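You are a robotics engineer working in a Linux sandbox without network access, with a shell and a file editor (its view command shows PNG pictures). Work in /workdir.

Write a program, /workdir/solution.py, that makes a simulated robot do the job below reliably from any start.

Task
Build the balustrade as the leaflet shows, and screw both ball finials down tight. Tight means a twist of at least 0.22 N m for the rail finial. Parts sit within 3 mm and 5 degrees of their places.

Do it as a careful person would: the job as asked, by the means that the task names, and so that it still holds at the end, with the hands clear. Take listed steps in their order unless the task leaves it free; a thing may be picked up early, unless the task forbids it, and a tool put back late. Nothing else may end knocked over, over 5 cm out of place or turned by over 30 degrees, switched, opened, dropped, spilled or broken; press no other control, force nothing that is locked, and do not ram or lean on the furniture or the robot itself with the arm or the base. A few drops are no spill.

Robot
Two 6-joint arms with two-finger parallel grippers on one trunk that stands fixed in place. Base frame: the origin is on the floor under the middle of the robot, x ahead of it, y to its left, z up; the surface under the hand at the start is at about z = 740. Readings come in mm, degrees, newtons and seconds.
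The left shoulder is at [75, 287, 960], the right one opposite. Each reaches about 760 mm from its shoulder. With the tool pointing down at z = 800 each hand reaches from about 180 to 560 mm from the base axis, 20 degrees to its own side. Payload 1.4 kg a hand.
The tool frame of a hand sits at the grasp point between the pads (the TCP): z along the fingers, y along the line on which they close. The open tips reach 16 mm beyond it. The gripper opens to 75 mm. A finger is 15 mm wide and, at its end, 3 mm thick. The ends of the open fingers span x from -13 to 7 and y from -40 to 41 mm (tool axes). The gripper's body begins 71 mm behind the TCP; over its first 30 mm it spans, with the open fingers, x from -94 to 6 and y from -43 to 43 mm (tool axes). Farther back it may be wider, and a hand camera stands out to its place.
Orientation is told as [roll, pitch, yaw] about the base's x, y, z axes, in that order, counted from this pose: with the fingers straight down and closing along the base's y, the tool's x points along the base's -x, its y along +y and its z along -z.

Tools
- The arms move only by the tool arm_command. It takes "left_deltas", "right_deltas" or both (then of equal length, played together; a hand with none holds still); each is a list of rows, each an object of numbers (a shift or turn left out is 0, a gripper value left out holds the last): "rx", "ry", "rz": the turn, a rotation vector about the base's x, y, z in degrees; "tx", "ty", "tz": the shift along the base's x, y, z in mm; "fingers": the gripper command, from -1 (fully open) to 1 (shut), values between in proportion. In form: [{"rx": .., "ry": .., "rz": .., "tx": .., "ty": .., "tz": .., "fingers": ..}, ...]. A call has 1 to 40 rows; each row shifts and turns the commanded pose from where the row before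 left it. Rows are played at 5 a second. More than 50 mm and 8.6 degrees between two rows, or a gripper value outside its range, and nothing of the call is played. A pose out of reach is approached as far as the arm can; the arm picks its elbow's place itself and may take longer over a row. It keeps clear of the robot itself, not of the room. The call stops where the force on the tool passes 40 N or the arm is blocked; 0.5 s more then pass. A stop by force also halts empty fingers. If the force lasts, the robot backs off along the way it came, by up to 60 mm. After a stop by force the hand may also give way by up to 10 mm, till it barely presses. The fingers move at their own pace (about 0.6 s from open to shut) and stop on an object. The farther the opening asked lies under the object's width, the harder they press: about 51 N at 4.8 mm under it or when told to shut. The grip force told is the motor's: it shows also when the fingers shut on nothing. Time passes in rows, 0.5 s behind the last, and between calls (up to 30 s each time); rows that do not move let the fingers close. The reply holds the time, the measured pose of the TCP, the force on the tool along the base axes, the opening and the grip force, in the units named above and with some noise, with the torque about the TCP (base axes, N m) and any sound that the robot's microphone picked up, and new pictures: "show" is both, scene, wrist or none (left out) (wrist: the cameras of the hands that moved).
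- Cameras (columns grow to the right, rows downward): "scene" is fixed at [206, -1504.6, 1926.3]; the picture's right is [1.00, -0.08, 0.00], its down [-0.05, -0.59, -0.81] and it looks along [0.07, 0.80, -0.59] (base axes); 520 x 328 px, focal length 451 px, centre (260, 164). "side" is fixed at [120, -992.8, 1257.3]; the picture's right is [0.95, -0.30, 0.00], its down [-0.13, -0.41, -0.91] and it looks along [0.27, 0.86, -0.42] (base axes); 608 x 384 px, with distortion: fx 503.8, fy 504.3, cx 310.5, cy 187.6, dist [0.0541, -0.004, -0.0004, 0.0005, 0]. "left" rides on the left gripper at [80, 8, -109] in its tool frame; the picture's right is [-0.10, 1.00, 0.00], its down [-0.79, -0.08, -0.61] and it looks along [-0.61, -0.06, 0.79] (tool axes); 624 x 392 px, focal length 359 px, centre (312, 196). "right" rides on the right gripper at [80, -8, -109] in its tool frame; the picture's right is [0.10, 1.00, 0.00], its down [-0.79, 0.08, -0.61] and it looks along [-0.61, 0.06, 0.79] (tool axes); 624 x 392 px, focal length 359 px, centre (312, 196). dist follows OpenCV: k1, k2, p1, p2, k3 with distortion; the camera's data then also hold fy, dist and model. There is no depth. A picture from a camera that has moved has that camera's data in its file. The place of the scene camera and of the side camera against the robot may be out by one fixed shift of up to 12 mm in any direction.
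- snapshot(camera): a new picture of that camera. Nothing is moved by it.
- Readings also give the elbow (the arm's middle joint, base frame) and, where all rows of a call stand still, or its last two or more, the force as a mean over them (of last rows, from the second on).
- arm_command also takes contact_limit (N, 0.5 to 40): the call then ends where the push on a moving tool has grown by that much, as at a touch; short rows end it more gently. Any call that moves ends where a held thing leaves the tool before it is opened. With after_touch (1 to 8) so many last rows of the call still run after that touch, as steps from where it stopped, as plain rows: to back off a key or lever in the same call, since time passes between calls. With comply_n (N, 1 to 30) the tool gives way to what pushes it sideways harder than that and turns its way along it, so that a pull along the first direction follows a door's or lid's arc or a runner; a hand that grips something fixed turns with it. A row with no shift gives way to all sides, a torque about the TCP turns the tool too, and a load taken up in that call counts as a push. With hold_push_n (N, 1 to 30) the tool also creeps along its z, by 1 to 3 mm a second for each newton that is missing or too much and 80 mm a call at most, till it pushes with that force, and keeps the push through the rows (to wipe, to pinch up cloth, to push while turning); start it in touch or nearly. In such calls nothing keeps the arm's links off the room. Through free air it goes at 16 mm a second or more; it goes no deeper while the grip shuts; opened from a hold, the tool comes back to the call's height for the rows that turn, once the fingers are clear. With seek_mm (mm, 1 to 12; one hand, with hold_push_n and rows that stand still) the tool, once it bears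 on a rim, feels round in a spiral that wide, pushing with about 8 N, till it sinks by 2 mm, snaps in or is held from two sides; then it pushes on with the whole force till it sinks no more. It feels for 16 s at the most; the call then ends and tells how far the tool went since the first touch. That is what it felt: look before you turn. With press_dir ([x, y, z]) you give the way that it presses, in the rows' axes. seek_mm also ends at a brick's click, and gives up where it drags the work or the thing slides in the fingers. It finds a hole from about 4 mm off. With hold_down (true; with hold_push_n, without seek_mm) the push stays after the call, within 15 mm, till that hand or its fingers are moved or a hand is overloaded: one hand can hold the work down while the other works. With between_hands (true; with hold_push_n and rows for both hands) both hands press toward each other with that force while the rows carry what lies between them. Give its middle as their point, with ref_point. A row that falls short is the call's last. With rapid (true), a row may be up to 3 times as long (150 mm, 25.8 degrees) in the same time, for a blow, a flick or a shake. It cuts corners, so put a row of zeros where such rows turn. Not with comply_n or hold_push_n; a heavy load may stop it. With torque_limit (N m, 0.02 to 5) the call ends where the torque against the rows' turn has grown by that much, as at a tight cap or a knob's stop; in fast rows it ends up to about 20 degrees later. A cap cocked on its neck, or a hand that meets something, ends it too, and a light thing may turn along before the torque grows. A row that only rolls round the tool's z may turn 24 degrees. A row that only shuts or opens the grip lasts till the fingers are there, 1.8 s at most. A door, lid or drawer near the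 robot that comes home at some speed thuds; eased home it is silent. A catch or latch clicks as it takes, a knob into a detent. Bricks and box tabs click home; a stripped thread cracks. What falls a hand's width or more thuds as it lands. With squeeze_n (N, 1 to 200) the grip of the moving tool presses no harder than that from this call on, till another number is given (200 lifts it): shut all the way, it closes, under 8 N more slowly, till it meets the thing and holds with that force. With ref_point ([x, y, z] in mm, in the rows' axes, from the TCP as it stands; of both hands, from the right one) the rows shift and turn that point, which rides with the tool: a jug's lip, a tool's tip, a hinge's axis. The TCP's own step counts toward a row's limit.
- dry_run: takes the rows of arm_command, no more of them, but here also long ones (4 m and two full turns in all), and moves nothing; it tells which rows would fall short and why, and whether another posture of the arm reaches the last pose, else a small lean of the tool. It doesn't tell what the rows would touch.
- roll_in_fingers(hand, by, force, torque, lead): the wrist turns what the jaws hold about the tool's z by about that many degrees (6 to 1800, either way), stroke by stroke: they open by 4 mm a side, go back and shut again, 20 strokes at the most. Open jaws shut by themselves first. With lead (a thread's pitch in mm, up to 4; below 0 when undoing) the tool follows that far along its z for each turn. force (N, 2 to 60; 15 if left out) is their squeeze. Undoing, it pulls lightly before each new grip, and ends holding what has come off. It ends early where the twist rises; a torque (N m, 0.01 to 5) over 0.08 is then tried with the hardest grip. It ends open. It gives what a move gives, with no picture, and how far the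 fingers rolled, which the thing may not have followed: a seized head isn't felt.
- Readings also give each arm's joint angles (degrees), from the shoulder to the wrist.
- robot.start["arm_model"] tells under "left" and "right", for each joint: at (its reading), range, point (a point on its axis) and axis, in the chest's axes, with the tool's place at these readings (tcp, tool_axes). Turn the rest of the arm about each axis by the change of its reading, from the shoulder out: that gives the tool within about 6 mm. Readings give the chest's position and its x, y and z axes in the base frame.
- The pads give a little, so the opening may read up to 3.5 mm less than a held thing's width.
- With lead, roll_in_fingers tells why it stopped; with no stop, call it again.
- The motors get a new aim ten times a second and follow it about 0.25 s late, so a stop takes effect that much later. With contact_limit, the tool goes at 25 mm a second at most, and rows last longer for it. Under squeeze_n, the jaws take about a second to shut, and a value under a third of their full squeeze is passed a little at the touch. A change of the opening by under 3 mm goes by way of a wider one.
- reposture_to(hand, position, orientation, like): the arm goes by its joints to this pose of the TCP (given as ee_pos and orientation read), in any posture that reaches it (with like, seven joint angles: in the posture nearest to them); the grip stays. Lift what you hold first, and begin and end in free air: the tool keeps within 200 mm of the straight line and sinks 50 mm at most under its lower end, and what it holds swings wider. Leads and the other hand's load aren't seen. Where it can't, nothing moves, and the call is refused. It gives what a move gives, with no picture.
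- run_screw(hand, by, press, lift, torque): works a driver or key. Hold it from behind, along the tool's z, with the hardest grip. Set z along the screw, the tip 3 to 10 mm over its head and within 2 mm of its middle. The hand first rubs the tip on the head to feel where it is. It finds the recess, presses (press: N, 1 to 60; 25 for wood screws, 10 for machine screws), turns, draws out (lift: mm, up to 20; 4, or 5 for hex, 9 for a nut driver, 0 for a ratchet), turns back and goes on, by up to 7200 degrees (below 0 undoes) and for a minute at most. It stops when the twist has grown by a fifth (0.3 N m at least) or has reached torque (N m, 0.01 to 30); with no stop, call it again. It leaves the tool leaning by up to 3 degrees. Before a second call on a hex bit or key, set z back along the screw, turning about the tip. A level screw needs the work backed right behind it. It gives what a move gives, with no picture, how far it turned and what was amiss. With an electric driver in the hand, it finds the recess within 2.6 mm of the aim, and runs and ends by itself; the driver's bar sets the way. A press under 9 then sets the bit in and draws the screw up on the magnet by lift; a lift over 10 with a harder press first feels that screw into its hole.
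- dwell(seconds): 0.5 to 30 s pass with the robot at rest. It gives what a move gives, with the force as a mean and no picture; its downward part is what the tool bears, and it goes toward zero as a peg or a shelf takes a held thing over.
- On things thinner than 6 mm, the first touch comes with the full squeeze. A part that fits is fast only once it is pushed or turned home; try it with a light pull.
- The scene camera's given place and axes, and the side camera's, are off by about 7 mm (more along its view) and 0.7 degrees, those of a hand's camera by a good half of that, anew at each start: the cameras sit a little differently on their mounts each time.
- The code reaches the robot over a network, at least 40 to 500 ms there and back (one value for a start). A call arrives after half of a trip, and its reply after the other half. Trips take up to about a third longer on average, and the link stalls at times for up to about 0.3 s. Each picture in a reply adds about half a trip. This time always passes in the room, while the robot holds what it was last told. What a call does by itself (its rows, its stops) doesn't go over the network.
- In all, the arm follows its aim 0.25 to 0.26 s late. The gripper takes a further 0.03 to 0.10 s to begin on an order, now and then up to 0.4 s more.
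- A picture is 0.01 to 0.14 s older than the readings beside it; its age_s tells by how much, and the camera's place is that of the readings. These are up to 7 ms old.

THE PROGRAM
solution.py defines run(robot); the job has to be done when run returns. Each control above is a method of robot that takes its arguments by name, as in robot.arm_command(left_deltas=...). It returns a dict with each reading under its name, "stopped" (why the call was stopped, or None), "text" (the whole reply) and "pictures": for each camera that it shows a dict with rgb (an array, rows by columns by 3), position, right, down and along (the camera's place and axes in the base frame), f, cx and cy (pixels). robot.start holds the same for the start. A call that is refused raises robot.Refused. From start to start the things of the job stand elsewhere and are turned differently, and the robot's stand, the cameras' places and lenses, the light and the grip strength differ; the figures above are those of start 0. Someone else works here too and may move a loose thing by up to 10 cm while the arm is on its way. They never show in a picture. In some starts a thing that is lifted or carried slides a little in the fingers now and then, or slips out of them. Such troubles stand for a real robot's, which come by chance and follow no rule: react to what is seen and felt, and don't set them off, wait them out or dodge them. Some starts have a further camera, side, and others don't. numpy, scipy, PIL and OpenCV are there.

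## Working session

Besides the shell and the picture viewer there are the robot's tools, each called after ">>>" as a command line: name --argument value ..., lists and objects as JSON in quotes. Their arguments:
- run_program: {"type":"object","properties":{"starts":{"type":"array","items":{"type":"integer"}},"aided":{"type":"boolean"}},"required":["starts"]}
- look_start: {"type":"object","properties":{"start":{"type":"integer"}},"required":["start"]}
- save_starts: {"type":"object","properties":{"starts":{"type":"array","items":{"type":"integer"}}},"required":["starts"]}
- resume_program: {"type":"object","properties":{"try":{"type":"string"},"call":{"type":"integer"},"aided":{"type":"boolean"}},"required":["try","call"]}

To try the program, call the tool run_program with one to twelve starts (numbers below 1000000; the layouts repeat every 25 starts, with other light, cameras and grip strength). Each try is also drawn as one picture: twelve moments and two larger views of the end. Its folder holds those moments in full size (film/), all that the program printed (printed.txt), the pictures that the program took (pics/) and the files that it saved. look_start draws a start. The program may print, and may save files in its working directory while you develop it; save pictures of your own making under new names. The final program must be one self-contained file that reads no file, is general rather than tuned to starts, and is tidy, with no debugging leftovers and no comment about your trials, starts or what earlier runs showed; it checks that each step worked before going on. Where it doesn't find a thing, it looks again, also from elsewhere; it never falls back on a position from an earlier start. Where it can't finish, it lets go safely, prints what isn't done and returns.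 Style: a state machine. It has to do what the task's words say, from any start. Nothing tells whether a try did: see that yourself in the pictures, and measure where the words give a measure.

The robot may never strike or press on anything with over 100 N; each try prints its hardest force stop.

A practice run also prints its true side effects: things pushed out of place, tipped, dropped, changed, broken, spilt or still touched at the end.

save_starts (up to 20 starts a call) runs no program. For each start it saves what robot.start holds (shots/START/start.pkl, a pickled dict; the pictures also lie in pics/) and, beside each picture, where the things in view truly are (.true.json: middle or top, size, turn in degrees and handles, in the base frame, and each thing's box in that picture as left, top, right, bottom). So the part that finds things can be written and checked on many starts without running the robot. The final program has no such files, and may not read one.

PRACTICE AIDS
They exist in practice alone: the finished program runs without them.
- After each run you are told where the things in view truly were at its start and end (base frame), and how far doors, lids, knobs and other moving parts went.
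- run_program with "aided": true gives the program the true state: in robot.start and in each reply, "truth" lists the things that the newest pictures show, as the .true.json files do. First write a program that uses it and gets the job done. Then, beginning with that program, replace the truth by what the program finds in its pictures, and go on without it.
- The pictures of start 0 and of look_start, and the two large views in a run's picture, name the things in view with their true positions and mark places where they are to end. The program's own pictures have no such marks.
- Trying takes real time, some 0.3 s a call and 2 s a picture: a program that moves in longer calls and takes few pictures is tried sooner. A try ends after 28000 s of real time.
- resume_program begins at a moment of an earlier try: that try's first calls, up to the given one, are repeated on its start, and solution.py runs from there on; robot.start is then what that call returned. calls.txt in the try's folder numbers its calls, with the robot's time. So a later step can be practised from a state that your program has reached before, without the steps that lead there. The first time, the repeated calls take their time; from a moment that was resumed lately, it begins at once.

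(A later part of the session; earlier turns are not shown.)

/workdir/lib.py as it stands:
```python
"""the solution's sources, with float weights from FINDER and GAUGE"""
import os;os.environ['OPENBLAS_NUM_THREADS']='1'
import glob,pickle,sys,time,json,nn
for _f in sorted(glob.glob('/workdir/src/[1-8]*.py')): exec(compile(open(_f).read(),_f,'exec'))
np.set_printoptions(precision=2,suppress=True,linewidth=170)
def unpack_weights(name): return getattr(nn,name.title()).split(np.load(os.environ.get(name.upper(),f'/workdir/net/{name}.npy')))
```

```bash
cd /workdir; cat devrun.py lg.py vw.py; cat src/50_eye.py | cut -c1-170; for s in 77 82 91; do echo == $s; cut -c1-220 runs/015_start$s/dev.txt | head -70; done
```

```text
import pickle,os,time,gzip,glob,traceback,builtins
np.set_printoptions(precision=1,suppress=True,linewidth=170)
SETUP=None;EXP=None;START=int(os.getcwd().split('start')[-1]) if 'start' in os.getcwd() else 0;MAXT=6;TMAX=4000;UNTIL=99
NAMES={'cover':'cover','rod':'plain','sleeve':'sleeve','cup':'cup','urn':'urn','bead':'bead','rail':'top rail','collar':'collar','finial':'finial','base':'base'}
LOG=[]
def say(*a): LOG.append(' '.join(str(x) for x in a))
class Rec:
    def __init__(s,robot): s.r=robot;s.start=s.last=robot.start;s.Refused=robot.Refused;s.log=[];s.n=0;s.views=[];s.job=None
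    def __getattr__(s,n):
        def f(**k):
            s.n+=1;r=getattr(s.r,n)(**k);q={a:b for a,b in r.items() if a!='pictures'};q['wall']=time.time()
            s.log.append((s.n,n,{a:(len(b) if 'deltas' in a else b) for a,b in k.items()},q,s.job and s.job.state.name,s.job and {a.name:(a.command.copy(),a.goal.copy(),a.build.errors) for a in s.job.arms}))
            if 'clock' in r: s.last=r
            return r
        return f
def true(kind,near):
    T=[t for t in REC.last.get('truth') or [] if NAMES[kind] in t['name']]
    return min(T,key=lambda t:norm(np.subtract(t['centre'],near)),default=None)
def err(kind,p):
    t=true(kind,p);return p-t['centre'] if t and norm(p-t['centre'])<60 else np.full(3,np.nan)
def rel(kind,seat,scene):
    t,b=true(kind,scene.base.point(seat.x,seat.top)),true('base',scene.base.point(0,100))
    if not(t and b): return ''
    A=about(2,b['yaw']);A=A*np.sign(A[:,0]@scene.base.axes[:,0]);d=(np.subtract(t['centre'],b['centre'])@A)[:2]-[seat.x,0]
    return f"true {d.round(1)} z{t['centre'][2]-740:.0f} t{t['tilt']:.0f}" if norm(d)<50 else ''
def hook(cls,name,before=None,after=None):
    f=getattr(cls,name);static=isinstance(cls.__dict__[name],staticmethod)
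    def g(*a,**k):
        if before: before(*a,**k)
        r=f(*a,**k)
        if after: after(r,*a,**k)
        return r
    setattr(cls,name,staticmethod(g) if static else g)
def on_picture(v,arm):
    o=arm.other;v.rec=dict(h=arm.name,j=v.joints,way=v.way,gap=arm.gap,oj=o.joints,oway=o.leaning(),ogap=o.gap,truth=REC.last.get('truth'),call=REC.n,focal=v.focal,state=REC.job.state.name,clock=REC.last['clock']);REC.views.append(v.rec)
def on_absorb(r,chart,view,S):
    sc=REC.job.scene
    view.rec.update(E=np.array([a.build.errors for a in chart.arms]),S=[(s.kind,s.ray,s.distance,s.blur,s.axis,s.sense,s.quality) for s in S],
        marks=[(m.kind,m.carrier and m.carrier.name,chart.value(m),chart.place(m),m.axis(),m.credit,m.seen==chart.pictures,chart.sigma(m)) for m in chart.marks],
        held={a.name:(a.held.kind,a.held.centre,a.held.axes) for a in chart.arms if a.held},filled=[s.filled for s in sc.seats])
    del view.rec['S'][40:]
def on_load(r,hands,arm,*a):
    p,A=arm.pose();h=arm.held;say('load',h.centre,'e',err(h.kind,p+A@h.centre),'seen',[m.seen-hands.scene.chart.pictures if m.seen>=0 else 'no' for m in h.marks])
def on_entry(hands,arm,*a): say('entry',rel(arm.held.kind,REC.job.seat,REC.job.scene))
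hook(Arm,'picture',after=on_picture);hook(Chart,'absorb',after=on_absorb);hook(Hands,'study_load',after=on_load);hook(Hands,'lower',on_entry)
hook(Hands,'start_thread',lambda arm,*a:on_entry(0,arm))
hook(Hands,'wiggle',lambda arm,place,axes,r:say('WIGGLE',r,'%.1f'%(arm.pose()[0][2]-place[2])))
hook(Hands,'pick',lambda s,m:say(m.part.kind,m.arm.name[0].upper()+'%d'%round(np.degrees(np.arctan2(-m.grip.axes[0,2],-m.grip.axes[2,2]))),m.part.centre.round(),'t%d'%m.part.tilt,'REST' if m.rest else ''))
hook(Scene,'take_up',lambda s,arm,part:say('e',err(part.kind,part.centre),'gap',arm.gap))
hook(Hands,'fit',lambda s,arm,seat,t,drop,helped:say('x%d'%seat.x,'drop%d'%drop))
hook(Hands,'release',lambda s,arm,*a:say('rel',rel(arm.held.kind,REC.job.seat,s.scene) if REC.job.state is State.FIT else ''))
hook(Hands,'tow',lambda s,arm,ax,end,pull:say('tow',arm.name,end,pull.round(),s.scene.base.pose,'->',towed(s.scene.base.pose,end,pull)),lambda r,s,*a:say('now',s.scene.base.pose))
hook(Job,'look_at',after=lambda p,job,seat:say('look',p and '%.1f'%(p.centre[2]-740),rel(seat.kind,seat,job.scene)))
class Saver(pickle.Pickler):
    def persistent_id(s,o):
        if isinstance(o,type) and globals().get(o.__name__) is o and o.__module__==__name__: return ('c',o.__name__)
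        if isinstance(o,State): return ('s',o.name)
        if isinstance(o,Rec): return ('r',)
        if isinstance(o,Eye): return ('e',)
        if isinstance(o,np.ndarray) and o.size>1e5 and o.dtype==np.float32: return ('a',o.shape,o.astype('f2').tobytes())
class Loader(pickle.Unpickler):
    def persistent_load(s,p): return globals()[p[1]] if p[0]=='c' else State[p[1]] if p[0]=='s' else REC if p[0]=='r' else Eye() if p[0]=='e' else np.frombuffer(p[2],'f2').reshape(p[1]).astype('f')
def run(robot):
    global REC,print
    REC=Rec(robot);print=say;troubles=0;t0=time.process_time()
    if robot.start['clock']>1:
        f=sorted(glob.glob('/workdir/runs/*/ck_*_%.1f.gz'%robot.start['clock']))[-1];job=Loader(gzip.open(f)).load();REC.n=int(f.split('_')[-2])
    else: job=Job(REC)
    REC.job=job;progress=None
    if SETUP: SETUP(job)
    try:
        while job.state is not State.DONE:
            st=job.state;job.advance();troubles+=any(x.startswith('Trouble') for x in LOG)
            if st is State.SURVEY and EXP: EXP(job)
            if LOG or st is State.SEARCH: builtins.print('%d/%d'%(REC.last['clock'],REC.n),st.name,*LOG,file=open('dev.txt','a'));LOG.clear()
            if job.state is State.TAKE_STOCK and progress!=(progress:=([(s.filled,s.tight) for s in job.scene.seats],job.pulls)):
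                with gzip.open('ck_%d_%.1f.gz'%(REC.n,REC.last['clock']),'wb',1) as f: Saver(f).dump(job)
                pickle.dump((REC.log,REC.views),open('log.pkl','wb'))
            if troubles>MAXT or REC.last['clock']>TMAX or (job.scene.step or 0)>UNTIL or os.path.exists('/workdir/STOP'): break
    except Exception: builtins.print(*LOG,traceback.format_exc(),file=open('dev.txt','a'))
    pickle.dump((REC.log,REC.views),open('log.pkl','wb'))
    builtins.print('filled',sum(s.filled+s.tight for s in job.scene.seats),'troubles',troubles,'cpu %d'%(time.process_time()-t0))
"""lg.py run_start first last [kind] : one line per call"""
from lib import *
L,V=pickle.load(open(glob.glob(f'runs/{sys.argv[1]}*/log.pkl')[0],'rb'));a,b=int(sys.argv[2]),int(sys.argv[3]);kind=sys.argv[4] if len(sys.argv)>4 else None
np.set_printoptions(precision=1);t=0
for n,name,k,r,st,A in L:
    if a<=n<=b and 'clock' in r:
        h=k.get('hand') or('left' if 'left_deltas' in k else 'right');j=read_joints(r,h);cmd,goal,E=A[h];B=Build(SIDES[h],E);p=B.tool(j)[0]
        T=[x for x in r.get('truth') or [] if kind and kind in x['name']];T=min(T,key=lambda x:norm(p-x['centre']),default=None)
        print(n,'%.1fs'%(r['clock']-t),h[0],k.get(h+'_deltas',name),'P' if 'show' in k else '',p,'miss',p-B.tool(goal)[0],'dj',j-goal,'F',np.array(r[h+'_ft_force']).round(),'g',r[h+'_finger_gap'],*(([int(x) for x in T['centre']],T['tilt']) if T else ()),*((j,r['stopped'],[x for x in r['text'].split('\n') if 'reach' in x]) if r['stopped'] or 'reach' in r['text'] else ()))
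    t=r.get('clock',t)
"""vw.py run_start first last [scale] [state]: pictures with sightings (green), marks (red) and truth (blue)"""
from lib import *
def load(d):
    L,V=pickle.load(open(d+'/log.pkl','rb'));files={h:sorted(glob.glob(f'{d}/pics/*_{h}.png'),key=lambda f:int(os.path.basename(f).split('_')[0]))[1:] for h in SIDES};c={h:0 for h in SIDES}
    for v in V: v['file']=files[v['h']][c[v['h']]];c[v['h']]+=1
    return L,V
def draw(v,sc=.66,flip=True):
    im=(255*(cv2.imread(v['file'])/255)**.7).astype('B')[::-1,::-1].copy();c,R=Build(SIDES[v['h']],v['E'][int(v['h']=='right')]).camera(v['j'],v['way']);im=cv2.resize(im,None,fx=sc,fy=sc,interpolation=cv2.INTER_AREA)
    P=lambda q:tuple(np.int32(np.clip((-q[:2]/q[2]*359.4+[312,196])*sc,-999,1999)))
    for k,ray,d,b,ax,se,q in v['S']: cv2.circle(im,P(ray),int(SPANS[k]/d*359*sc),(0,255,0));cv2.putText(im,'%s%d'%(k[:3],9.9*q),P(ray),0,.35,(0,255,0))
    for k,car,val,p,ax,cr,seen,sg in v['marks']:
        q=(p-c)@R
        if k!='base' and q[2]>20: cv2.drawMarker(im,P(q),(0,255,255) if car else (0,0,255),1,7)
    for t in v['truth'] or []:
        q=(t['centre']-c)@R
        if q[2]>20: cv2.circle(im,P(q),2,(255,80,0),-1)
    cv2.putText(im,'%s %d %s'%(v['file'].split('_start')[1].split('/')[0],v['call'],v['h']),(3,12),0,.4,(255,255,255));return im
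def sheet(ims,cols=3,out='v/t.png'):
    while len(ims)%cols: ims.append(ims[0]*0)
    cv2.imwrite(out,np.vstack([np.hstack(ims[i:i+cols]) for i in range(0,len(ims),cols)]))
if __name__=='__main__':
    ims=[]
    for a in sys.argv[1:]:
        r,lo,hi=a.split(':');L,V=load(glob.glob('runs/'+r.replace('_','_start'))[0]);ims+=[draw(v,float(os.environ.get('SC',.66))) for v in V if int(lo)<=v['call']<=int(hi)]
    sheet(ims,int(os.environ.get('COLS',3)))
# ---------------------------------------------------------------- finding things in a picture

SURFACES = ("other", "table", "board", "rest", "holder", "leaflet", "frame")
# What can be sighted, with the half size (mm) to which its crop is scaled. A tip is a rod's end, an eye a rail's hole.
SPANS = {"cover": 26, "sleeve": 25, "cup": 24, "bead": 21, "urn": 31, "collar": 19, "finial": 24,
         "tip": 15, "stud": 14, "shoulder": 20, "hole": 14, "eye": 21}
SHEET, SHEET_FOCAL = (368, 544), 359.4     # the finder sees each picture in stereographic projection


@dataclass(eq=False)
class Sighting:
    """A round part's middle, or a feature of a rod, the base or the rail, in the camera's axes."""
    kind: str
    ray: np.ndarray
    distance: float
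    blur: float         # likely error, as a share of the thing's span
    axis: np.ndarray
    sense: float        # how surely the axis points to the part's top
    quality: float


def fold(x, n=2):
    count, rows, columns, _ = x.shape
    return x.reshape(count, rows // n, n, columns // n, n, -1).swapaxes(2, 3).reshape(count, rows // n, columns // n, -1)


def unfold(x):
    count, rows, columns, _ = x.shape
    return x.reshape(count, rows, columns, 2, 2, -1).swapaxes(2, 3).reshape(count, 2 * rows, 2 * columns, -1)


def encode(pictures, n):
    """Log brightness and coarser hue, in cells of n x n pixels."""
    light = np.log(pictures + np.float32(12)) - np.float32(4.5)
    grey = fold(light @ np.full((3, 1), 1 / 3, np.float32), n)
    hue = fold(light) @ np.tile(np.float32([[2.5, -3], [0, 6], [-2.5, -3]]) / 4, (4, 1)) - np.float32([0.8, 0])
    return np.concatenate([3 * grey - 2.3 * grey.mean(3, keepdims=True), fold(hue, n // 2)], 3)


def softmax(x):
    odds = np.exp(x - x.max(-1, keepdims=True))
    return odds / odds.sum(-1, keepdims=True)


def sheet_grid(step):
    rows, columns = (np.arange((step - 1) / 2, size, step) - (size - 1) / 2 for size in SHEET)
    return np.stack(np.meshgrid(columns, rows), -1)


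def sheet_rays(spots):
    spots = spots / (2 * SHEET_FOCAL)
    return unit(np.concatenate([2 * spots, 1 - np.sum(spots ** 2, -1, keepdims=True)], -1))


def unpack_weights(name):
    """A net's layers by name: weights (taps, inputs, outputs) and biases."""
    data, layers, at = lzma.decompress(base64.b85decode("".join(WEIGHTS[name].split()))), {}, 0
    while at < len(data):
        label, *shape, step = struct.unpack_from("<8s3Hf", data, at)
        biases = np.frombuffer(data, np.float32, shape[2], at + 18)
        steps = np.frombuffer(data, np.int8, np.prod(shape), at + 18 + biases.nbytes)
        layers[label.decode().strip()] = steps.reshape(shape) * np.float32(step), biases
        at += 18 + biases.nbytes + steps.nbytes
    return layers


class Net:
    def __init__(self, name):
        self.layers = unpack_weights(name)

    def layer(self, name, x, stretch=1):
        weights, bias = self.layers[name]
        if len(weights) == 1:
            return x @ weights[0] + bias
        _, rows, columns, _ = x.shape
        x = np.pad(x, ((0, 0), (stretch, stretch), (stretch, stretch), (0, 0)))
        return sum((x[:, tap // 3 * stretch:, tap % 3 * stretch:][:, :rows, :columns] @ weights[tap]
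                    for tap in range(9)), bias)

    def rectified(self, name, x, stretch=1):
        return self.layer(name, np.maximum(x, 0), stretch)

    def block(self, name, x, stretch=1):
        return x + self.rectified(name + "2", self.rectified(name + "1", x, stretch), stretch)


class Finder(Net):
    """For each cell of 4 x 4 pixels: what it shows, and the middle and size of the thing that it belongs to."""

    def __call__(self, picture):
        fine = self.block("a", self.layer("stem", encode(picture[None], 4)))
        middle = self.block("b", self.layer("down1", fold(fine)))
        coarse = self.block("d", self.block("c", self.layer("down2", fold(middle))), 2)
        middle = self.block("e", middle + unfold(self.layer("up2", coarse)))
        answer = self.layer("out", self.block("f", fine + unfold(self.layer("up1", middle))))[0]
        return softmax(answer[..., :13]), 16 * answer[..., 13:15], 24 * np.exp(answer[..., 15])


class Gauge(Net):
    """For each crop of 48 x 48 pixels: kind, shift of the middle, blur, size and axis of the thing in it."""

    def __call__(self, crops):
        x = self.rectified("a", self.layer("stem", encode(crops, 2)))
        x = self.block("c", self.layer("down2", fold(self.block("b", self.rectified("down1", fold(x))))))
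        x = self.block("d", self.layer("gather", fold(self.rectified("down3", fold(x)), 3)))
        x = self.layer("out", x)[:, 0, 0]
        return (softmax(x[:, :13]), 0.2 * x[:, 13:15], 0.05 * np.exp(np.clip(x[:, 15], -2, 3)), 0.2 * x[:, 16],
                0.5 * x[:, 17:23][:, [[0, 3, 4], [3, 1, 5], [4, 5, 2]]], 0.5 * x[:, 23:26])


class Eye:
    """The finder proposes things; the gauge homes in on each, in crops that stand upright."""

    def __init__(self):
        self.finder, self.gauge = Finder("finder"), Gauge("gauge")
        rays = sheet_rays(sheet_grid(1))
        self.tangents = (rays[..., :2] / rays[..., 2:]).astype(np.float32)

    def candidates(self, view):
        """Rays and angular sizes of likely things. The view keeps the map of surfaces."""
        source = self.tangents * np.float32(view.focal) + view.lens()[:2, 2].astype(np.float32)
        odds, shifts, sizes = self.finder(cv2.remap(view.rgb, source, None, cv2.INTER_LINEAR))
        rays = unit(np.dstack([*np.meshgrid(*(np.arange(n // 4) for n in view.rgb.shape[1::-1])),
                               np.ones(np.array(view.rgb.shape[:2]) // 4)]) @ np.linalg.inv(view.lens(4)).T)
        cells = (2 * SHEET_FOCAL * rays[..., :2] / (1 + rays[..., 2:]) + np.array(SHEET[::-1]) / 2) / 4 - 0.5
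        view.surfaces = cv2.remap(odds, cells.astype(np.float32), None, cv2.INTER_LINEAR,
                                  borderMode=cv2.BORDER_REPLICATE)[..., :len(SURFACES)]
        shares = odds[..., len(SURFACES):].sum(2)
        voters = shares > 0.3
        spots, sizes, shares = (sheet_grid(4) + shifts)[voters], sizes[voters], shares[voters]
        groups, found = cKDTree(spots).query_ball_point(spots, 2 + 0.35 * sizes), []
        free = np.ones(len(spots), bool)
        for first in np.argsort([-shares[group].sum() for group in groups]):
            group = groups[first]
            if free[first] and shares[group].sum() > 1 + sizes[first] ** 2 / 400:
                spot, size = np.average(spots[group], 0, shares[group]), np.median(sizes[group])
                free &= norm(spots - spot) > 0.7 * size
                ray = sheet_rays(spot)
                found.append((ray, size * (1 + ray[2]) / (2 * SHEET_FOCAL)))
        return found[:40]

    def measure(self, view, rays, sizes, up, mirror):
        """One pass of the gauge; all that it tells is turned into the camera's axes."""
        right = unit(np.cross(1e-4 * EX - up, rays))
        frames = np.stack([mirror * right, np.cross(rays, right), rays], 2)
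        crops = []
        for frame, pitch in zip(frames, sizes / 34):
            warp = view.lens() @ frame @ [[pitch, 0, -47.5 * pitch], [0, pitch, -47.5 * pitch], [0, 0, 1]]
            crop = cv2.warpPerspective(view.rgb, warp, (96, 96), flags=cv2.WARP_INVERSE_MAP | cv2.INTER_LINEAR)
            crops.append(cv2.GaussianBlur(cv2.resize(crop, (48, 48), interpolation=cv2.INTER_AREA), (3, 3), 0.4))
        odds, shifts, blurs, growth, spreads, tops = self.gauge(np.array(crops))
        rays = unit(apply(frames, np.c_[shifts * sizes[:, None], np.ones(len(rays))]))
        return rays, sizes * np.exp(np.clip(growth, -0.5, 0.5)), odds, blurs, frames @ spreads @ inverse(frames), apply(frames, tops)

    def read(self, view, up, expected=()):
        """The sightings in a view; `expected` adds candidates where things are thought to be."""
        candidates = self.candidates(view) + list(expected)
        if not candidates:
            return []
        rays, sizes = map(np.array, zip(*candidates))
        for mirror in (1, -1):
            rays, sizes, odds, *_ = self.measure(view, rays, sizes, up, mirror)
            keep = []
            for i in np.argsort(odds[:, 0]):
                if odds[i, 0] < 0.9 and all(norm(rays[keep] - rays[i]) > 0.15 * sizes[i]):
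                    keep.append(i)
            if not keep:
                return []
            rays, sizes = rays[keep], sizes[keep]
        passes = [self.measure(view, rays, sizes, up, mirror) for mirror in (1, -1)]
        found = []
        for before, ray, size, odds, blur, spread, top in zip(rays, *(np.mean(pair, 0) for pair in zip(*passes))):
            kind = list(SPANS)[odds[1:].argmax()]
            blur = np.hypot(blur, norm(ray - before) / size / 2)
            axis = np.linalg.eigh(spread)[1][:, 2]
            quality = odds[1:].max() * min(1.0, 0.07 / blur) * min(1.0, size * view.focal / 12)
            found.append(Sighting(kind, unit(ray), SPANS[kind] / size, blur,
                                  axis * np.copysign(1, axis @ top), abs(axis @ top), quality))
        found.sort(key=lambda sighting: -sighting.quality)
        return [s for i, s in enumerate(found) if s.quality > 0.3 and view.shows(s.ray, -5) and not any(
            norm(s.ray - better.ray) * s.distance < (0.6 if better.kind == s.kind else 0.2) * SPANS[s.kind]
            for better in found[:i])]


== 77
147/57 PLACE_BASE tow left -1 [-29.   8.] [514.3 -36.9  89.1] -> [500.  -30.3  82.3] now [500.4 -31.   83.3]
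190/70 PICK rail R35 [303. -28. 771.] t0  e [-0.5 -0.2 -0. ] gap 35.9
261/95 FIT x0 drop0 load [1.5 0.  6.8] e [-0.4  0.5 -0.7] seen ['no', 'no'] entry true [-2.  -0.2] z221 t0 WIGGLE 2 5.5 WIGGLE 3.5 5.1 WIGGLE 5 5.1 Trouble: the rail does not go in.
333/125 FIT x0 drop0 load [1.5 0.  6.8] e [ 0.  -0.5 -0.2] seen ['no', 'no'] entry true [1.  0.1] z221 t0 WIGGLE 2 5.2 WIGGLE 2 5.7 WIGGLE 3.5 5.2 WIGGLE 5 5.0 Trouble: the rail does not go in.
403/155 FIT x0 drop0 load [1.5 0.  6.8] e [ 0.2 -0.7  0.5] seen ['no', 'no'] entry true [2.  0.2] z221 t0 WIGGLE 2 5.3 WIGGLE 2 6.2 WIGGLE 3.5 5.5 WIGGLE 5 5.1 Trouble: the rail does not go in.
475/184 FIT x0 drop0 load [1.5 0.  6.8] e [ 0.5 -0.5  0.1] seen ['no', 'no'] entry true [1.  0.1] z220 t0 WIGGLE 2 6.4 WIGGLE 3.5 5.6 WIGGLE 5 5.2 Trouble: the rail does not go in.
547/214 FIT x0 drop0 load [1.5 0.  6.8] e [ 0.4 -1.2  0.5] seen ['no', 'no'] entry true [2.  0.2] z221 t0 WIGGLE 2 4.4 WIGGLE 2 5.7 WIGGLE 3.5 5.7 WIGGLE 5 5.4 Trouble: the rail does not go in.
600/235 SET_DOWN load [1.5 0.  6.8] e [ 0.2 -0.9 -1.3] seen ['no', 'no'] rel 
644/250 PICK rail R40 [240. -39. 750.] t0  e [-0.8 -1.6  1. ] gap 35.6
707/273 FIT x0 drop0 load [ 5.6  0.  14.9] e [ 0.6 -2.2  0.7] seen ['no', 'no'] entry true [ 1.1 -0.9] z220 t1 WIGGLE 2 4.9 WIGGLE 3.5 6.0 WIGGLE 5 5.8 Trouble: the rail does not go in.
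== 82
140/54 PICK rail L-20 [310.  76. 771.] t0  e [ 0.5 -0.7 -0.2] gap 36.0
215/79 FIT x0 drop0 load [-1.6 -0.   2.3] e [-0.3  0.7  0.2] seen ['no', 'no'] entry true [-1.  0.] z225 t0 WIGGLE 2 4.7 WIGGLE 3.5 5.4 WIGGLE 5 5.0 Trouble: the rail does not go in.
289/107 FIT x0 drop0 load [-1.6 -0.   2.3] e [0.2 0.5 0.9] seen ['no', 'no'] entry true [-0. -1.] z221 t0 WIGGLE 2 5.2 WIGGLE 3.5 5.7 WIGGLE 5 5.3 Trouble: the rail does not go in.
357/135 FIT x0 drop0 load [-1.6 -0.   2.3] e [ 0.2  0.4 -0.2] seen ['no', 'no'] entry true [-1.  1.] z221 t0 WIGGLE 2 5.0 WIGGLE 2 4.6 WIGGLE 3.5 5.8 WIGGLE 5 5.4 Trouble: the rail does not go in.
433/165 FIT x0 drop0 load [-1.6 -0.   2.3] e [-0.1  0.2  0.6] seen ['no', 'no'] entry true [-2.  2.] z219 t1 WIGGLE 2 8.6 WIGGLE 2 4.5 WIGGLE 3.5 5.8 WIGGLE 5 5.5 Trouble: the rail does not go in.
500/192 FIT x0 drop0 load [-1.6 -0.   2.3] e [-0.   0.3  0.5] seen ['no', 'no'] entry true [-0. -1.] z220 t1 WIGGLE 2 5.1 WIGGLE 3.5 6.3 WIGGLE 5 5.8 Trouble: the rail does not go in.
542/209 SET_DOWN load [-1.6 -0.   2.3] e [-0.2 -0.4 -0.7] seen ['no', 'no'] rel 
587/230 PICK rail L-20 [300. 419. 765.] t0  e [ 0.9 -2.1  0.9] gap 36.0
657/255 FIT x0 drop0 load [0.2 0.  9.4] e [-0.5 -0.9  1.5] seen ['no', 'no'] entry true [-0. -1.] z216 t0 WIGGLE 2 6.3 WIGGLE 3.5 7.1 WIGGLE 5 6.6 Trouble: the rail does not go in.
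== 91
118/50 PICK bead R-35 [ 490. -239.  772.] t0 REST e [-0.2  1.2  0.5] gap 37.8
156/63 SET_DOWN load [-1.9  0.   1.2] e [-0.9  1.3 -0.2] seen ['no'] rel 
194/76 PICK finial L-40 [ 477. -176.  754.] t81 REST e [nan nan nan] gap 33.5
234/91 SET_DOWN load [ 1.9  0.  15. ] e [nan nan nan] seen ['no'] rel 
275/106 PLACE_BASE tow left -1 [-45. -78.] [599.7 -25.9  27. ] -> [543.6 -86.   36.6] now [557.8 -75.6  33.3]
311/121 PLACE_BASE tow left 1 [-92.  92.] [557.6 -76.2  33.2] -> [512.8 -26.8  62.7] now [515.2 -28.7  60.6]
333/131 PICK cover L45 [642. 293. 749.] t0  e [-0.3  0.6 -0. ] gap 48.2
373/148 FIT x125 drop75 load [ 2.8  0.  10.3] e [-0.1 -0.1  0.2] seen ['no'] entry true [ 0.8 -0. ] z180 t1 rel true [-0.2  1.7] z122 t0
379/152 CHECK look 48.6 true [0.3 0.9] z49 t0 Step 2: the cover is in place.
394/160 PICK cover L50 [388. 421. 749.] t0  e [0.1 0.4 0.1] gap 48.2
440/179 FIT x-125 drop60 load [3.2 0.  9.8] e [-0.4  1.   1.8] seen ['no'] entry true [-0.7 -2.2] z180 t1 rel true [-0.3 -0.9] z106 t1
456/184 CHECK look 49.4 true [-0.3 -0.9] z49 t0 Step 2: the cover is in place.
525/206 PICK rail R35 [370. -32. 772.] t0  e [-1.   0.8  0.6] gap 36.0
585/231 FIT x0 drop0 load [0.7 0.  7. ] e [0.7 0.6 0.4] seen ['no', 'no'] entry true [0. 0.] z222 t0 WIGGLE 2 5.2 WIGGLE 3.5 5.1 WIGGLE 5 4.8 Trouble: the rail does not go in.
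648/260 FIT x0 drop0 load [0.7 0.  7. ] e [0.3 1.  1.4] seen ['no', 'no'] entry true [ 0.5 -0.9] z221 t0 WIGGLE 2 5.2 WIGGLE 3.5 5.0 WIGGLE 5 4.9 Trouble: the rail does not go in.
710/290 FIT x0 drop0 load [0.7 0.  7. ] e [0.4 0.7 1.2] seen ['no', 'no'] entry true [ 0.1 -2.2] z230 t0 WIGGLE 2 5.2 WIGGLE 3.5 5.2 WIGGLE 5 5.1 Trouble: the rail does not go in.
772/319 FIT x0 drop0 load [0.7 0.  7. ] e [-0.4  1.6  0.5] seen ['no', 'no'] entry true [ 0.5 -0.9] z222 t0 WIGGLE 2 4.9 WIGGLE 3.5 4.5 WIGGLE 5 4.5 Trouble: the rail does not go in.
837/348 FIT x0 drop0 load [0.7 0.  7. ] e [0.4 0.2 0.9] seen ['no', 'no'] entry true [-0.8 -2.7] z219 t1 WIGGLE 2 5.0 WIGGLE 3.5 4.8 WIGGLE 5 4.7 Trouble: the rail does not go in.
840/352 SET_DOWN Trouble: there is no place to set the rail down.
```

```bash
cd /workdir; python3 lg.py 015_start77 72 96 "top rail" | cut -c1-200; for s in 75 78; do echo == $s; grep -v PICK runs/015_start$s/dev.txt | cut -c1-200 | tail -12; done; ls /workdir/*.png /workdir/v | head -50
```

```text
72 0.9s r 1 P [501.7 -30.6 990.2] miss [1.4 2.8 3.8] dj [ 0.1 -0.2 -0.2 -0.5  0.4  0.4] F [-4. -2. -4.] g 35.9 [503, -29, 983] 1
73 6.8s l 28  [ 429.3 -112.3  996.6] miss [-0.9 -1.3 -2.3] dj [-0.2  0.3 -0.2  0.3 -0.  -0.1] F [-3.  3. -1.] g 0.0 [503, -29, 983] 1
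74 0.9s l 1 P [ 429.9 -113.   998. ] miss [-0.3 -1.9 -0.9] dj [-0.1  0.3 -0.2 -0.1 -0.  -0.2] F [-3.  3. -1.] g 0.0 [503, -29, 983] 1
75 6.7s l 24  [ 481.2  158.7 1018.1] miss [-0.  -3.2 -0.9] dj [-0.3  0.1  0.1 -0.3 -0.2  0.1] F [-4.  2. -2.] g 0.0 [503, -29, 982] 1
76 0.9s l 1 P [ 481.5  158.2 1018.2] miss [ 0.3 -3.7 -0.8] dj [-0.3  0.1  0.1 -0.4 -0.3  0.4] F [-3.  2. -2.] g 0.0 [503, -29, 982] 1
77 1.1s r 1 P [502.3 -30.3 988.3] miss [1.6 3.6 2.6] dj [ 0.2 -0.1 -0.2 -0.6  0.3  0.4] F [-4. -2. -3.] g 35.9 [503, -29, 982] 1
78 5.8s l 22  [ 390.8 -105.1  992.9] miss [ 1.1 -1.7 -0.7] dj [-0.1  0.5 -0.5  0.   0.1  0.2] F [-0. -1.  2.] g 0.0 [503, -28, 981] 1
79 0.9s l 1 P [ 390.8 -105.4  993.1] miss [ 1.1 -2.  -0.5] dj [-0.1  0.5 -0.5 -0.1 -0.1 -0. ] F [-0. -1.  2.] g 0.0 [503, -28, 981] 1
80 4.7s l 17  [ 459.   110.1 1053.4] miss [ 0.7 -1.3 -3.1] dj [-0.1  0.8 -0.6  0.4 -0.  -0. ] F [-4.  3. -2.] g 0.0 [503, -28, 981] 1
81 0.9s l 1 P [ 460.1  109.2 1053.9] miss [ 1.9 -2.2 -2.6] dj [-0.1  0.8 -0.6  0.1 -0.   0.4] F [-3.  3. -2.] g 0.0 [503, -28, 981] 1
82 4.9s l 20  [ 163.5  587.9 1145.3] miss [-0.9  0.7  1.2] dj [ 0.   0.5 -0.9  0.7  0.2 -0.3] F [1. 1. 3.] g 0.0 [503, -28, 981] 1
83 2.5s r 9  [503.3 -29.1 975.1] miss [2.5 4.6 6.7] dj [ 0.2  0.4 -1.8  0.2  0.4 -0.2] F [ 8.  3. -1.] g 35.9 [504, -27, 967] 1
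84 2.4s r 9  [501.4 -33.5 968. ] miss [ 0.6  0.2 -0.4] dj [-0.1 -0.5  1.1 -1.1  0.3 -0.1] F [ 8.  3. -1.] g 35.9 [502, -32, 960] 1
85 2.5s r 9  [500.8 -31.9 968.8] miss [0.  1.7 0.4] dj [ 0.2  0.3 -0.5  0.1 -0.2 -0.5] F [ 8.  4. -1.] g 35.9 [501, -30, 960] 0
86 2.5s r 9  [501.3 -32.2 969.1] miss [0.6 1.5 0.7] dj [ 0.1  0.2 -0.4 -0.   0.1 -0.2] F [ 8.  2. -1.] g 35.9 [502, -30, 961] 0
87 2.5s r 9  [500.9 -34.1 969.1] miss [ 0.1 -0.4  0.7] dj [-0.2 -0.1  0.1 -0.1  0.3 -0.1] F [ 8.  3. -1.] g 35.9 [501, -33, 961] 0
88 1.7s r 5  [499.9 -33.3 954.3] miss [-0.9  0.4 -0.1] dj [ 0.1  0.2 -0.3  0.3 -0.2 -0.4] F [ 6.  2. -2.] g 35.9 [500, -32, 946] 1
89 1.5s r 4  [500.  -33.7 936.1] miss [-0.8 -0.1 -1.5] dj [ 0.1 -0.2  0.6 -0.4 -0.2 -0.4] F [ 8.  3. -2.] g 35.9 [500, -32, 928] 0
90 1.5s r 4  [499.9 -33.6 926.8] miss [-0.9  0.1  5.9] dj [ 0.1 -0.8  0.1  0.1 -0.4 -0.5] F [8. 2. 0.] g 35.9 [500, -32, 919] 0
91 3.9s r 16  [500.8 -33.7 926.4] miss [ 0.1 -0.   5.5] dj [ 0.2 -0.7 -0.   0.1 -0.5 -0.1] F [ 6.  1. -1.] g 35.9 [501, -31, 919] 1
92 3.9s r 16  [500.3 -33.  926.2] miss [-0.5  0.7  5.3] dj [ 0.2 -0.9  0.4 -0.3 -0.5 -0.1] F [6. 2. 0.] g 35.9 [501, -31, 919] 1
93 3.8s r 16  [500.6 -32.8 925.9] miss [-0.1  0.9  5. ] dj [ 0.2 -0.8  0.4 -0.4 -0.5 -0.3] F [6. 4. 2.] g 35.9 [501, -30, 919] 1
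94 0.9s r 1  [501.2 -33.  926.5] miss [ 0.6 -0.3  0.6] dj [-0.1 -0.  -0.  -0.1  0.1 -0. ] F [ 1.  0. -4.] g 35.9 [501, -30, 919] 1
95 2.1s r 7  [506.3 -31.1 995.7] miss [5.5 2.6 9.3] dj [-0.1 -0.6 -0.5 -1.2  0.2  0.4] F [-8. -2. -6.] g 35.9 [506, -27, 989] 2
96 1.5s l 4  [ 162.5  586.4 1143.3] miss [ 0.2  0.2 -0.1] dj [-0.1  0.1 -0.  -0.   0.1 -0. ] F [ 0. -1. -3.] g 12.0 [503, -28, 989] 2
== 75
514/223 FIT x0 drop0 load [42.   0.  17.1] e [ 0.9  0.4 -0.7] seen ['no', 'no'] entry true [0. 0.] z126 t0 rel true [0. 0.] z97 t0
522/227 CHECK look 96.0 true [0. 0.] z97 t0 Step 3: the rod is in place.
602/259 FIT x0 drop0 load [1.3 0.  5.8] e [ 1.6  1.  -0.4] seen ['no'] entry true [ 1.9 -1.1] z198 t0 rel true [ 0.9 -1.1] z56 t1
620/264 CHECK look 54.3 true [ 0.9 -1.1] z55 t0 Step 4: the cup is in place.
685/292 FIT x0 drop0 load [1.5 0.  3.2] e [-0.6  0.6 -1.9] seen ['no'] entry true [2.  0.9] z216 t0 rel true [1.1 0.9] z101 t0
690/296 CHECK look 99.8 true [1.1 0.9] z101 t0 Step 5: the urn is in place.
813/339 FIT x0 drop0 load [-0.6  0.   4.9] e [-0.3 -1.1 -0.8] seen ['no', 'no'] entry true [-1.   0.1] z225 t0 WIGGLE 2 4.1 WIGGLE 3.5 4.2 WIGGLE 5 4.2 rel true [-1.   0.1] z179 t0
867/357 CHECK look None true [-1.   0.1] z179 t0 Step 6: the rail is in place.
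== 78
207/336 CHECK look 97.5 true [ 0. -0.] z97 t0 Step 3: the rod is in place.
286/370 FIT x60 drop0 load [-9.   0.  11.4] e [-0.1  0.1 -0.3] seen ['no'] entry true [ 0. -0.] z205 t1 rel true [0. 1.] z63 t1
294/374 CHECK look 61.7 true [0. 1.] z63 t0 Step 4: the sleeve is in place.
382/415 FIT x60 drop0 load [0.2 0.  6.7] e [-0.3  0.3  0.1] seen ['no'] entry true [-1.  2.] z199 t0 rel true [ 1. -0.] z102 t0
390/419 CHECK look 102.0 true [ 1. -0.] z102 t0 Step 5: the bead is in place.
503/459 FIT x0 drop0 load [2.3 0.  8.9] e [-0.4 -1.4 -0.2] seen ['no', 'no'] entry true [ 1. -0.] z220 t0 WIGGLE 2 4.1 WIGGLE 3.5 5.0 WIGGLE 5 4.9 Trouble: the rail does not go in.
572/488 FIT x0 drop0 load [2.3 0.  8.9] e [-0.1 -0.8  0.3] seen ['no', 'no'] entry true [ 1. -1.] z221 t0 WIGGLE 2 4.1 WIGGLE 3.5 4.9 WIGGLE 5 4.8 Trouble: the rail does not go in.
635/516 FIT x0 drop0 load [2.3 0.  8.9] e [ 0.1 -1.  -0.9] seen ['no', 'no'] entry true [ 1. -1.] z221 t0 WIGGLE 2 4.3 WIGGLE 3.5 5.1 WIGGLE 5 5.1 Trouble: the rail does not go in.
693/543 FIT x0 drop0 load [2.3 0.  8.9] e [ 0.1 -1.3 -0.7] seen ['no', 'no'] entry true [ 1. -1.] z221 t0 rel true [ 1. -0.] z179 t0
749/562 CHECK look None true [ 1. -0.] z179 t0 Step 6: the rail is in place.
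812/589 FIT x-125 drop0 load [ 4.8  0.  12.3] e [ 0.2  0.1 -0.2] seen ['no'] entry true [-1.  0.] z221 t0 rel true [0. 0.] z194 t0
819/593 CHECK look 192.6 true [0. 0.] z194 t0 Step 7: the collar is in place.
/workdir/v:
a.png
b.png
lay.png
m.png
m0.png
m1.png
m10.png
m11.png
m12.png
m13.png
m14.png
m15.png
m16.png
m17.png
m18.png
m19.png
m2.png
m20.png
m21.png
m22.png
m23.png
m24.png
m3.png
m4.png
m5.png
m6.png
m7.png
m8.png
m9.png
scene0.png
scene1.png
scene2.png
scene3.png
scene4.png
scene5.png
side0.png
side1.png
side2.png
side3.png
side4.png
side5.png
sides0.png
sides12.png
sides18.png
sides24.png
sides6.png
t.png
t0_rod1.png
t10_bead2.pngls: cannot access '/workdir/*.png': No such file or directory
```

```bash
cd /workdir; for s in 90 83 96; do echo == $s; cut -c1-190 runs/015_start$s/dev.txt | head -40; done; for s in 76 78 88 97; do echo == $s; grep -B1 -i "trouble\|oracle\|wiggle" runs/015_start$s/dev.txt | cut -c1-210 | head -12; done
```

```text
== 90
142/49 PICK collar R-20 [ 191. -326.  761.] t0 REST Trouble: the right arm was held up: stopped in row 22 (right hand): the arm was blocked (arm near the robot's body); the commanded pose is
183/66 PICK collar R-25 [ 191. -326.  761.] t0 REST e [ 1.9 -1.9 -0.1] gap 33.4
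220/79 SET_DOWN load [ 4.2  0.  14.5] e [1.5 0.4 0.3] seen ['no'] rel 
243/89 PICK rail R-20 [206. -97. 771.] t0  Trouble: the right arm was held up: stopped in row 8 (right hand): the arm was blocked (arm near the robot's body); the commanded pose is now the m
283/101 PICK rail R-20 [206. -97. 771.] t0  Trouble: the right arm was held up: stopped in row 23 (right hand): the arm was blocked (arm near the robot's body); the commanded pose is now the
290/106 RECOVER Trouble: the right arm was held up: stopped in row 1 (right hand): the arm was blocked (arm near the robot's body); the commanded pose is now the measured one.
302/113 CHOOSE Trouble: the right arm was held up: out of reach.
341/125 PICK rail R-15 [206. -97. 771.] t0  Trouble: the right arm was held up: stopped in row 17 (right hand): the arm was blocked (arm near the robot's body); the commanded pose is now the
== 83
132/56 PLACE_BASE tow left -1 [-14.  53.] [665.7  35.  -24.8] -> [641.9  71.  -33.8] now [640.9  65.7 -31.2]
170/70 PLACE_BASE tow right -1 [-48.  27.] [641.2  65.7 -31.1] -> [593.9  93.6 -30.9] now [621.   70.1 -29.9]
206/84 PLACE_BASE tow left -1 [15. 26.] [620.6  70.1 -30. ] -> [627.4  83.6 -36.9] now [621.2  70.4 -30.2]
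237/98 PLACE_BASE tow left -1 [21. 21.] [621.3  70.3 -30.1] -> [634.4  79.2 -36.9] now [622.6  70.3 -30.8]
276/113 PLACE_BASE tow right -1 [-48.  27.] [622.2  71.2 -30.4] -> [574.7  98.9 -30.3] now [603.4  73.1 -29.6]
305/127 PLACE_BASE tow right -1 [-21.  21.] [603.4  73.5 -29.9] -> [580.3  91.5 -31.6] now [604.   73.6 -29.5]
339/142 PLACE_BASE tow right -1 [-15.  26.] [604.2  73.3 -29.7] -> [585.5  93.2 -33. ] now [603.9  73.3 -29.7]
369/156 PLACE_BASE tow right -1 [-8. 29.] [604.2  73.1 -29.7] -> [591.   93.4 -34.3] now [604.8  75.4 -31.6]
418/172 PLACE_BASE tow right -1 [-26.  15.] [603.9  76.  -32.3] -> [578.2  91.4 -32. ] now [597.5  75.7 -30.4]
450/186 PLACE_BASE tow right -1 [-21.  21.] [598.   75.1 -30.3] -> [574.9  93.3 -31.9] now [598.5  74.1 -30. ]
498/202 PLACE_BASE tow right -1 [-21.  21.] [598.   73.7 -30.7] -> [574.9  92.  -32.3] now [598.4  75.5 -30. ]
530/217 PLACE_BASE tow right -1 [-15.  26.] [598.2  74.6 -29.7] -> [579.5  94.4 -33. ] now [598.1  77.5 -31.1]
570/232 PLACE_BASE tow right -1 [-15.  26.] [598.   77.7 -31.1] -> [579.3  97.9 -34.2] now [597.7  78.5 -31.4]
609/247 PLACE_BASE tow right -1 [-21.  21.] [598.   77.8 -31.7] -> [575.1  96.3 -33.2] now [598.8  79.  -30.6]
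628/254 CHOOSE Trouble: there is no way to take the cover to its seat.
653/269 PICK sleeve L60 [520. 236. 778.] t0 REST e [-7.  -1.6  0.2] gap 21.7
684/282 SET_DOWN load [8.  0.  7.8] e [-2.4  5.3  1.1] seen ['no'] ORACLE [ 2.1  0.  -5.5] rel 
716/297 PICK cup L-35 [444. 388. 771.] t0 REST e [  2.6 -11.6   0.7] gap 35.3
747/310 SET_DOWN load [2.1 0.  4.1] e [-5.5 -9.7  0.8] seen ['no'] ORACLE [-8.6  0.  -7.1] rel 
753/312 CHOOSE Trouble: there is no way to take the cover to its seat.
762/318 CHOOSE Trouble: there is no way to take the cover to its seat.
770/324 CHOOSE Trouble: there is no way to take the cover to its seat.
779/330 CHOOSE Trouble: there is no way to take the cover to its seat.
787/336 CHOOSE Trouble: there is no way to take the cover to its seat.
== 96
129/50 PICK cover L0 [506. 318. 764.] t0 REST e [ 1.   0.9 -0.2] gap 48.0
143/54 SET_DOWN Trouble: the right arm was held up: out of reach.
187/72 SET_DOWN load [ 2.4  0.  10.3] e [-2.2  1.4  1.3] seen ['no'] ORACLE [ 2.5  0.  -1.3] rel 
245/87 PLACE_BASE tow right -1 [-156.   90.] [704.5  97.4 -12.4] -> [542.9 168.7 -21.4] now [561.6 149.3 -25.2]
283/101 PLACE_BASE tow left 1 [-127. -127.] [561.8 150.3 -25.5] -> [496.3  83.3 -65.9] now [495.3  89.1 -60.3]
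312/111 PICK cover R50 [277.  82. 749.] t0  e [ 0.1 -0.   0. ] gap 48.3
349/127 FIT x125 drop60 load [3.2 0.  9.6] e [-2.1 -1.1 -1.6] seen ['no'] ORACLE [ 2.7  0.  -0.8] entry true [ 0.4 -0.8] z180 t1 rel true [-0.5 -0.3] z108 t1
356/131 CHECK look 49.5 true [-1.3  0.2] z49 t0 Step 2: the cover is in place.
390/138 PICK cover L25 [627. 450. 749.] t0 REST Trouble: the cover is gone.
406/146 CHOOSE Trouble: there is no way to take the cover to its seat.
413/152 CHOOSE Trouble: there is no way to take the cover to its seat.
421/158 CHOOSE Trouble: there is no way to take the cover to its seat.
435/164 CHOOSE Trouble: there is no way to take the cover to its seat.
== 76
370/135 PICK cup L-35 [371. 419. 763.] t29 REST e [-1.4 -1.2  0.1] gap 36.5
414/148 SET_DOWN load [0.8 0.  5. ] e [-2.5  0.2 -1.5] seen ['no'] ORACLE [-2.6  0.  -0. ] rel 
--
827/304 SET_DOWN load [0.7 0.  7.1] e [-0.9 -0.2 -0.4] seen ['no'] rel 
845/312 CHOOSE Trouble: the right arm was held up: stopped in row 9 (right hand): the arm was blocked; the commanded pose is now the measured one.
== 78
294/374 CHECK look 61.7 true [0. 1.] z63 t0 Step 4: the sleeve is in place.
311/381 PICK bead R-35 [ 200. -363.  772.] t0  Trouble: the right arm was held up: stopped in row 1 (right hand): the arm was blocked (arm near the robot's body); the commanded pose is now the measured one.
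--
431/434 PICK rail R35 [253.   9. 771.] t0  e [-0.6 -0.3  0.4] gap 36.0
503/459 FIT x0 drop0 load [2.3 0.  8.9] e [-0.4 -1.4 -0.2] seen ['no', 'no'] entry true [ 1. -0.] z220 t0 WIGGLE 2 4.1 WIGGLE 3.5 5.0 WIGGLE 5 4.9 Trouble: the rail does not go in.
572/488 FIT x0 drop0 load [2.3 0.  8.9] e [-0.1 -0.8  0.3] seen ['no', 'no'] entry true [ 1. -1.] z221 t0 WIGGLE 2 4.1 WIGGLE 3.5 4.9 WIGGLE 5 4.8 Trouble: the rail does not go in.
635/516 FIT x0 drop0 load [2.3 0.  8.9] e [ 0.1 -1.  -0.9] seen ['no', 'no'] entry true [ 1. -1.] z221 t0 WIGGLE 2 4.3 WIGGLE 3.5 5.1 WIGGLE 5 5.1 Trouble: the rail does not go in.
--
819/593 CHECK look 192.6 true [0. 0.] z194 t0 Step 7: the collar is in place.
840/600 PICK collar L50 [ 227. -221.  761.] t0  Trouble: the left arm was held up: out of reach.
== 88
305/112 PICK rod L70 [455. 277. 837.] t0  e [ 0.8 -0.1  0.5] gap 10.6
332/120 FIT x60 drop0 load [40.6  0.  15.6] e [ 0.3  0.4 17.9] seen ['no', 'no'] ORACLE [-16.8   0.   -6. ]
--
400/145 PICK cup L45 [543. 252. 755.] t0  e [ 0.6 -0.7 -0.1] gap 36.0
418/152 FIT x0 drop45 Trouble: the right arm was held up: out of reach.
== 97
704/252 PICK sleeve R-45 [253. 169. 751.] t88 REST e [-1.  -1.7  0.1] gap 21.7
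728/259 SET_DOWN Trouble: the left arm was held up: out of reach.
```

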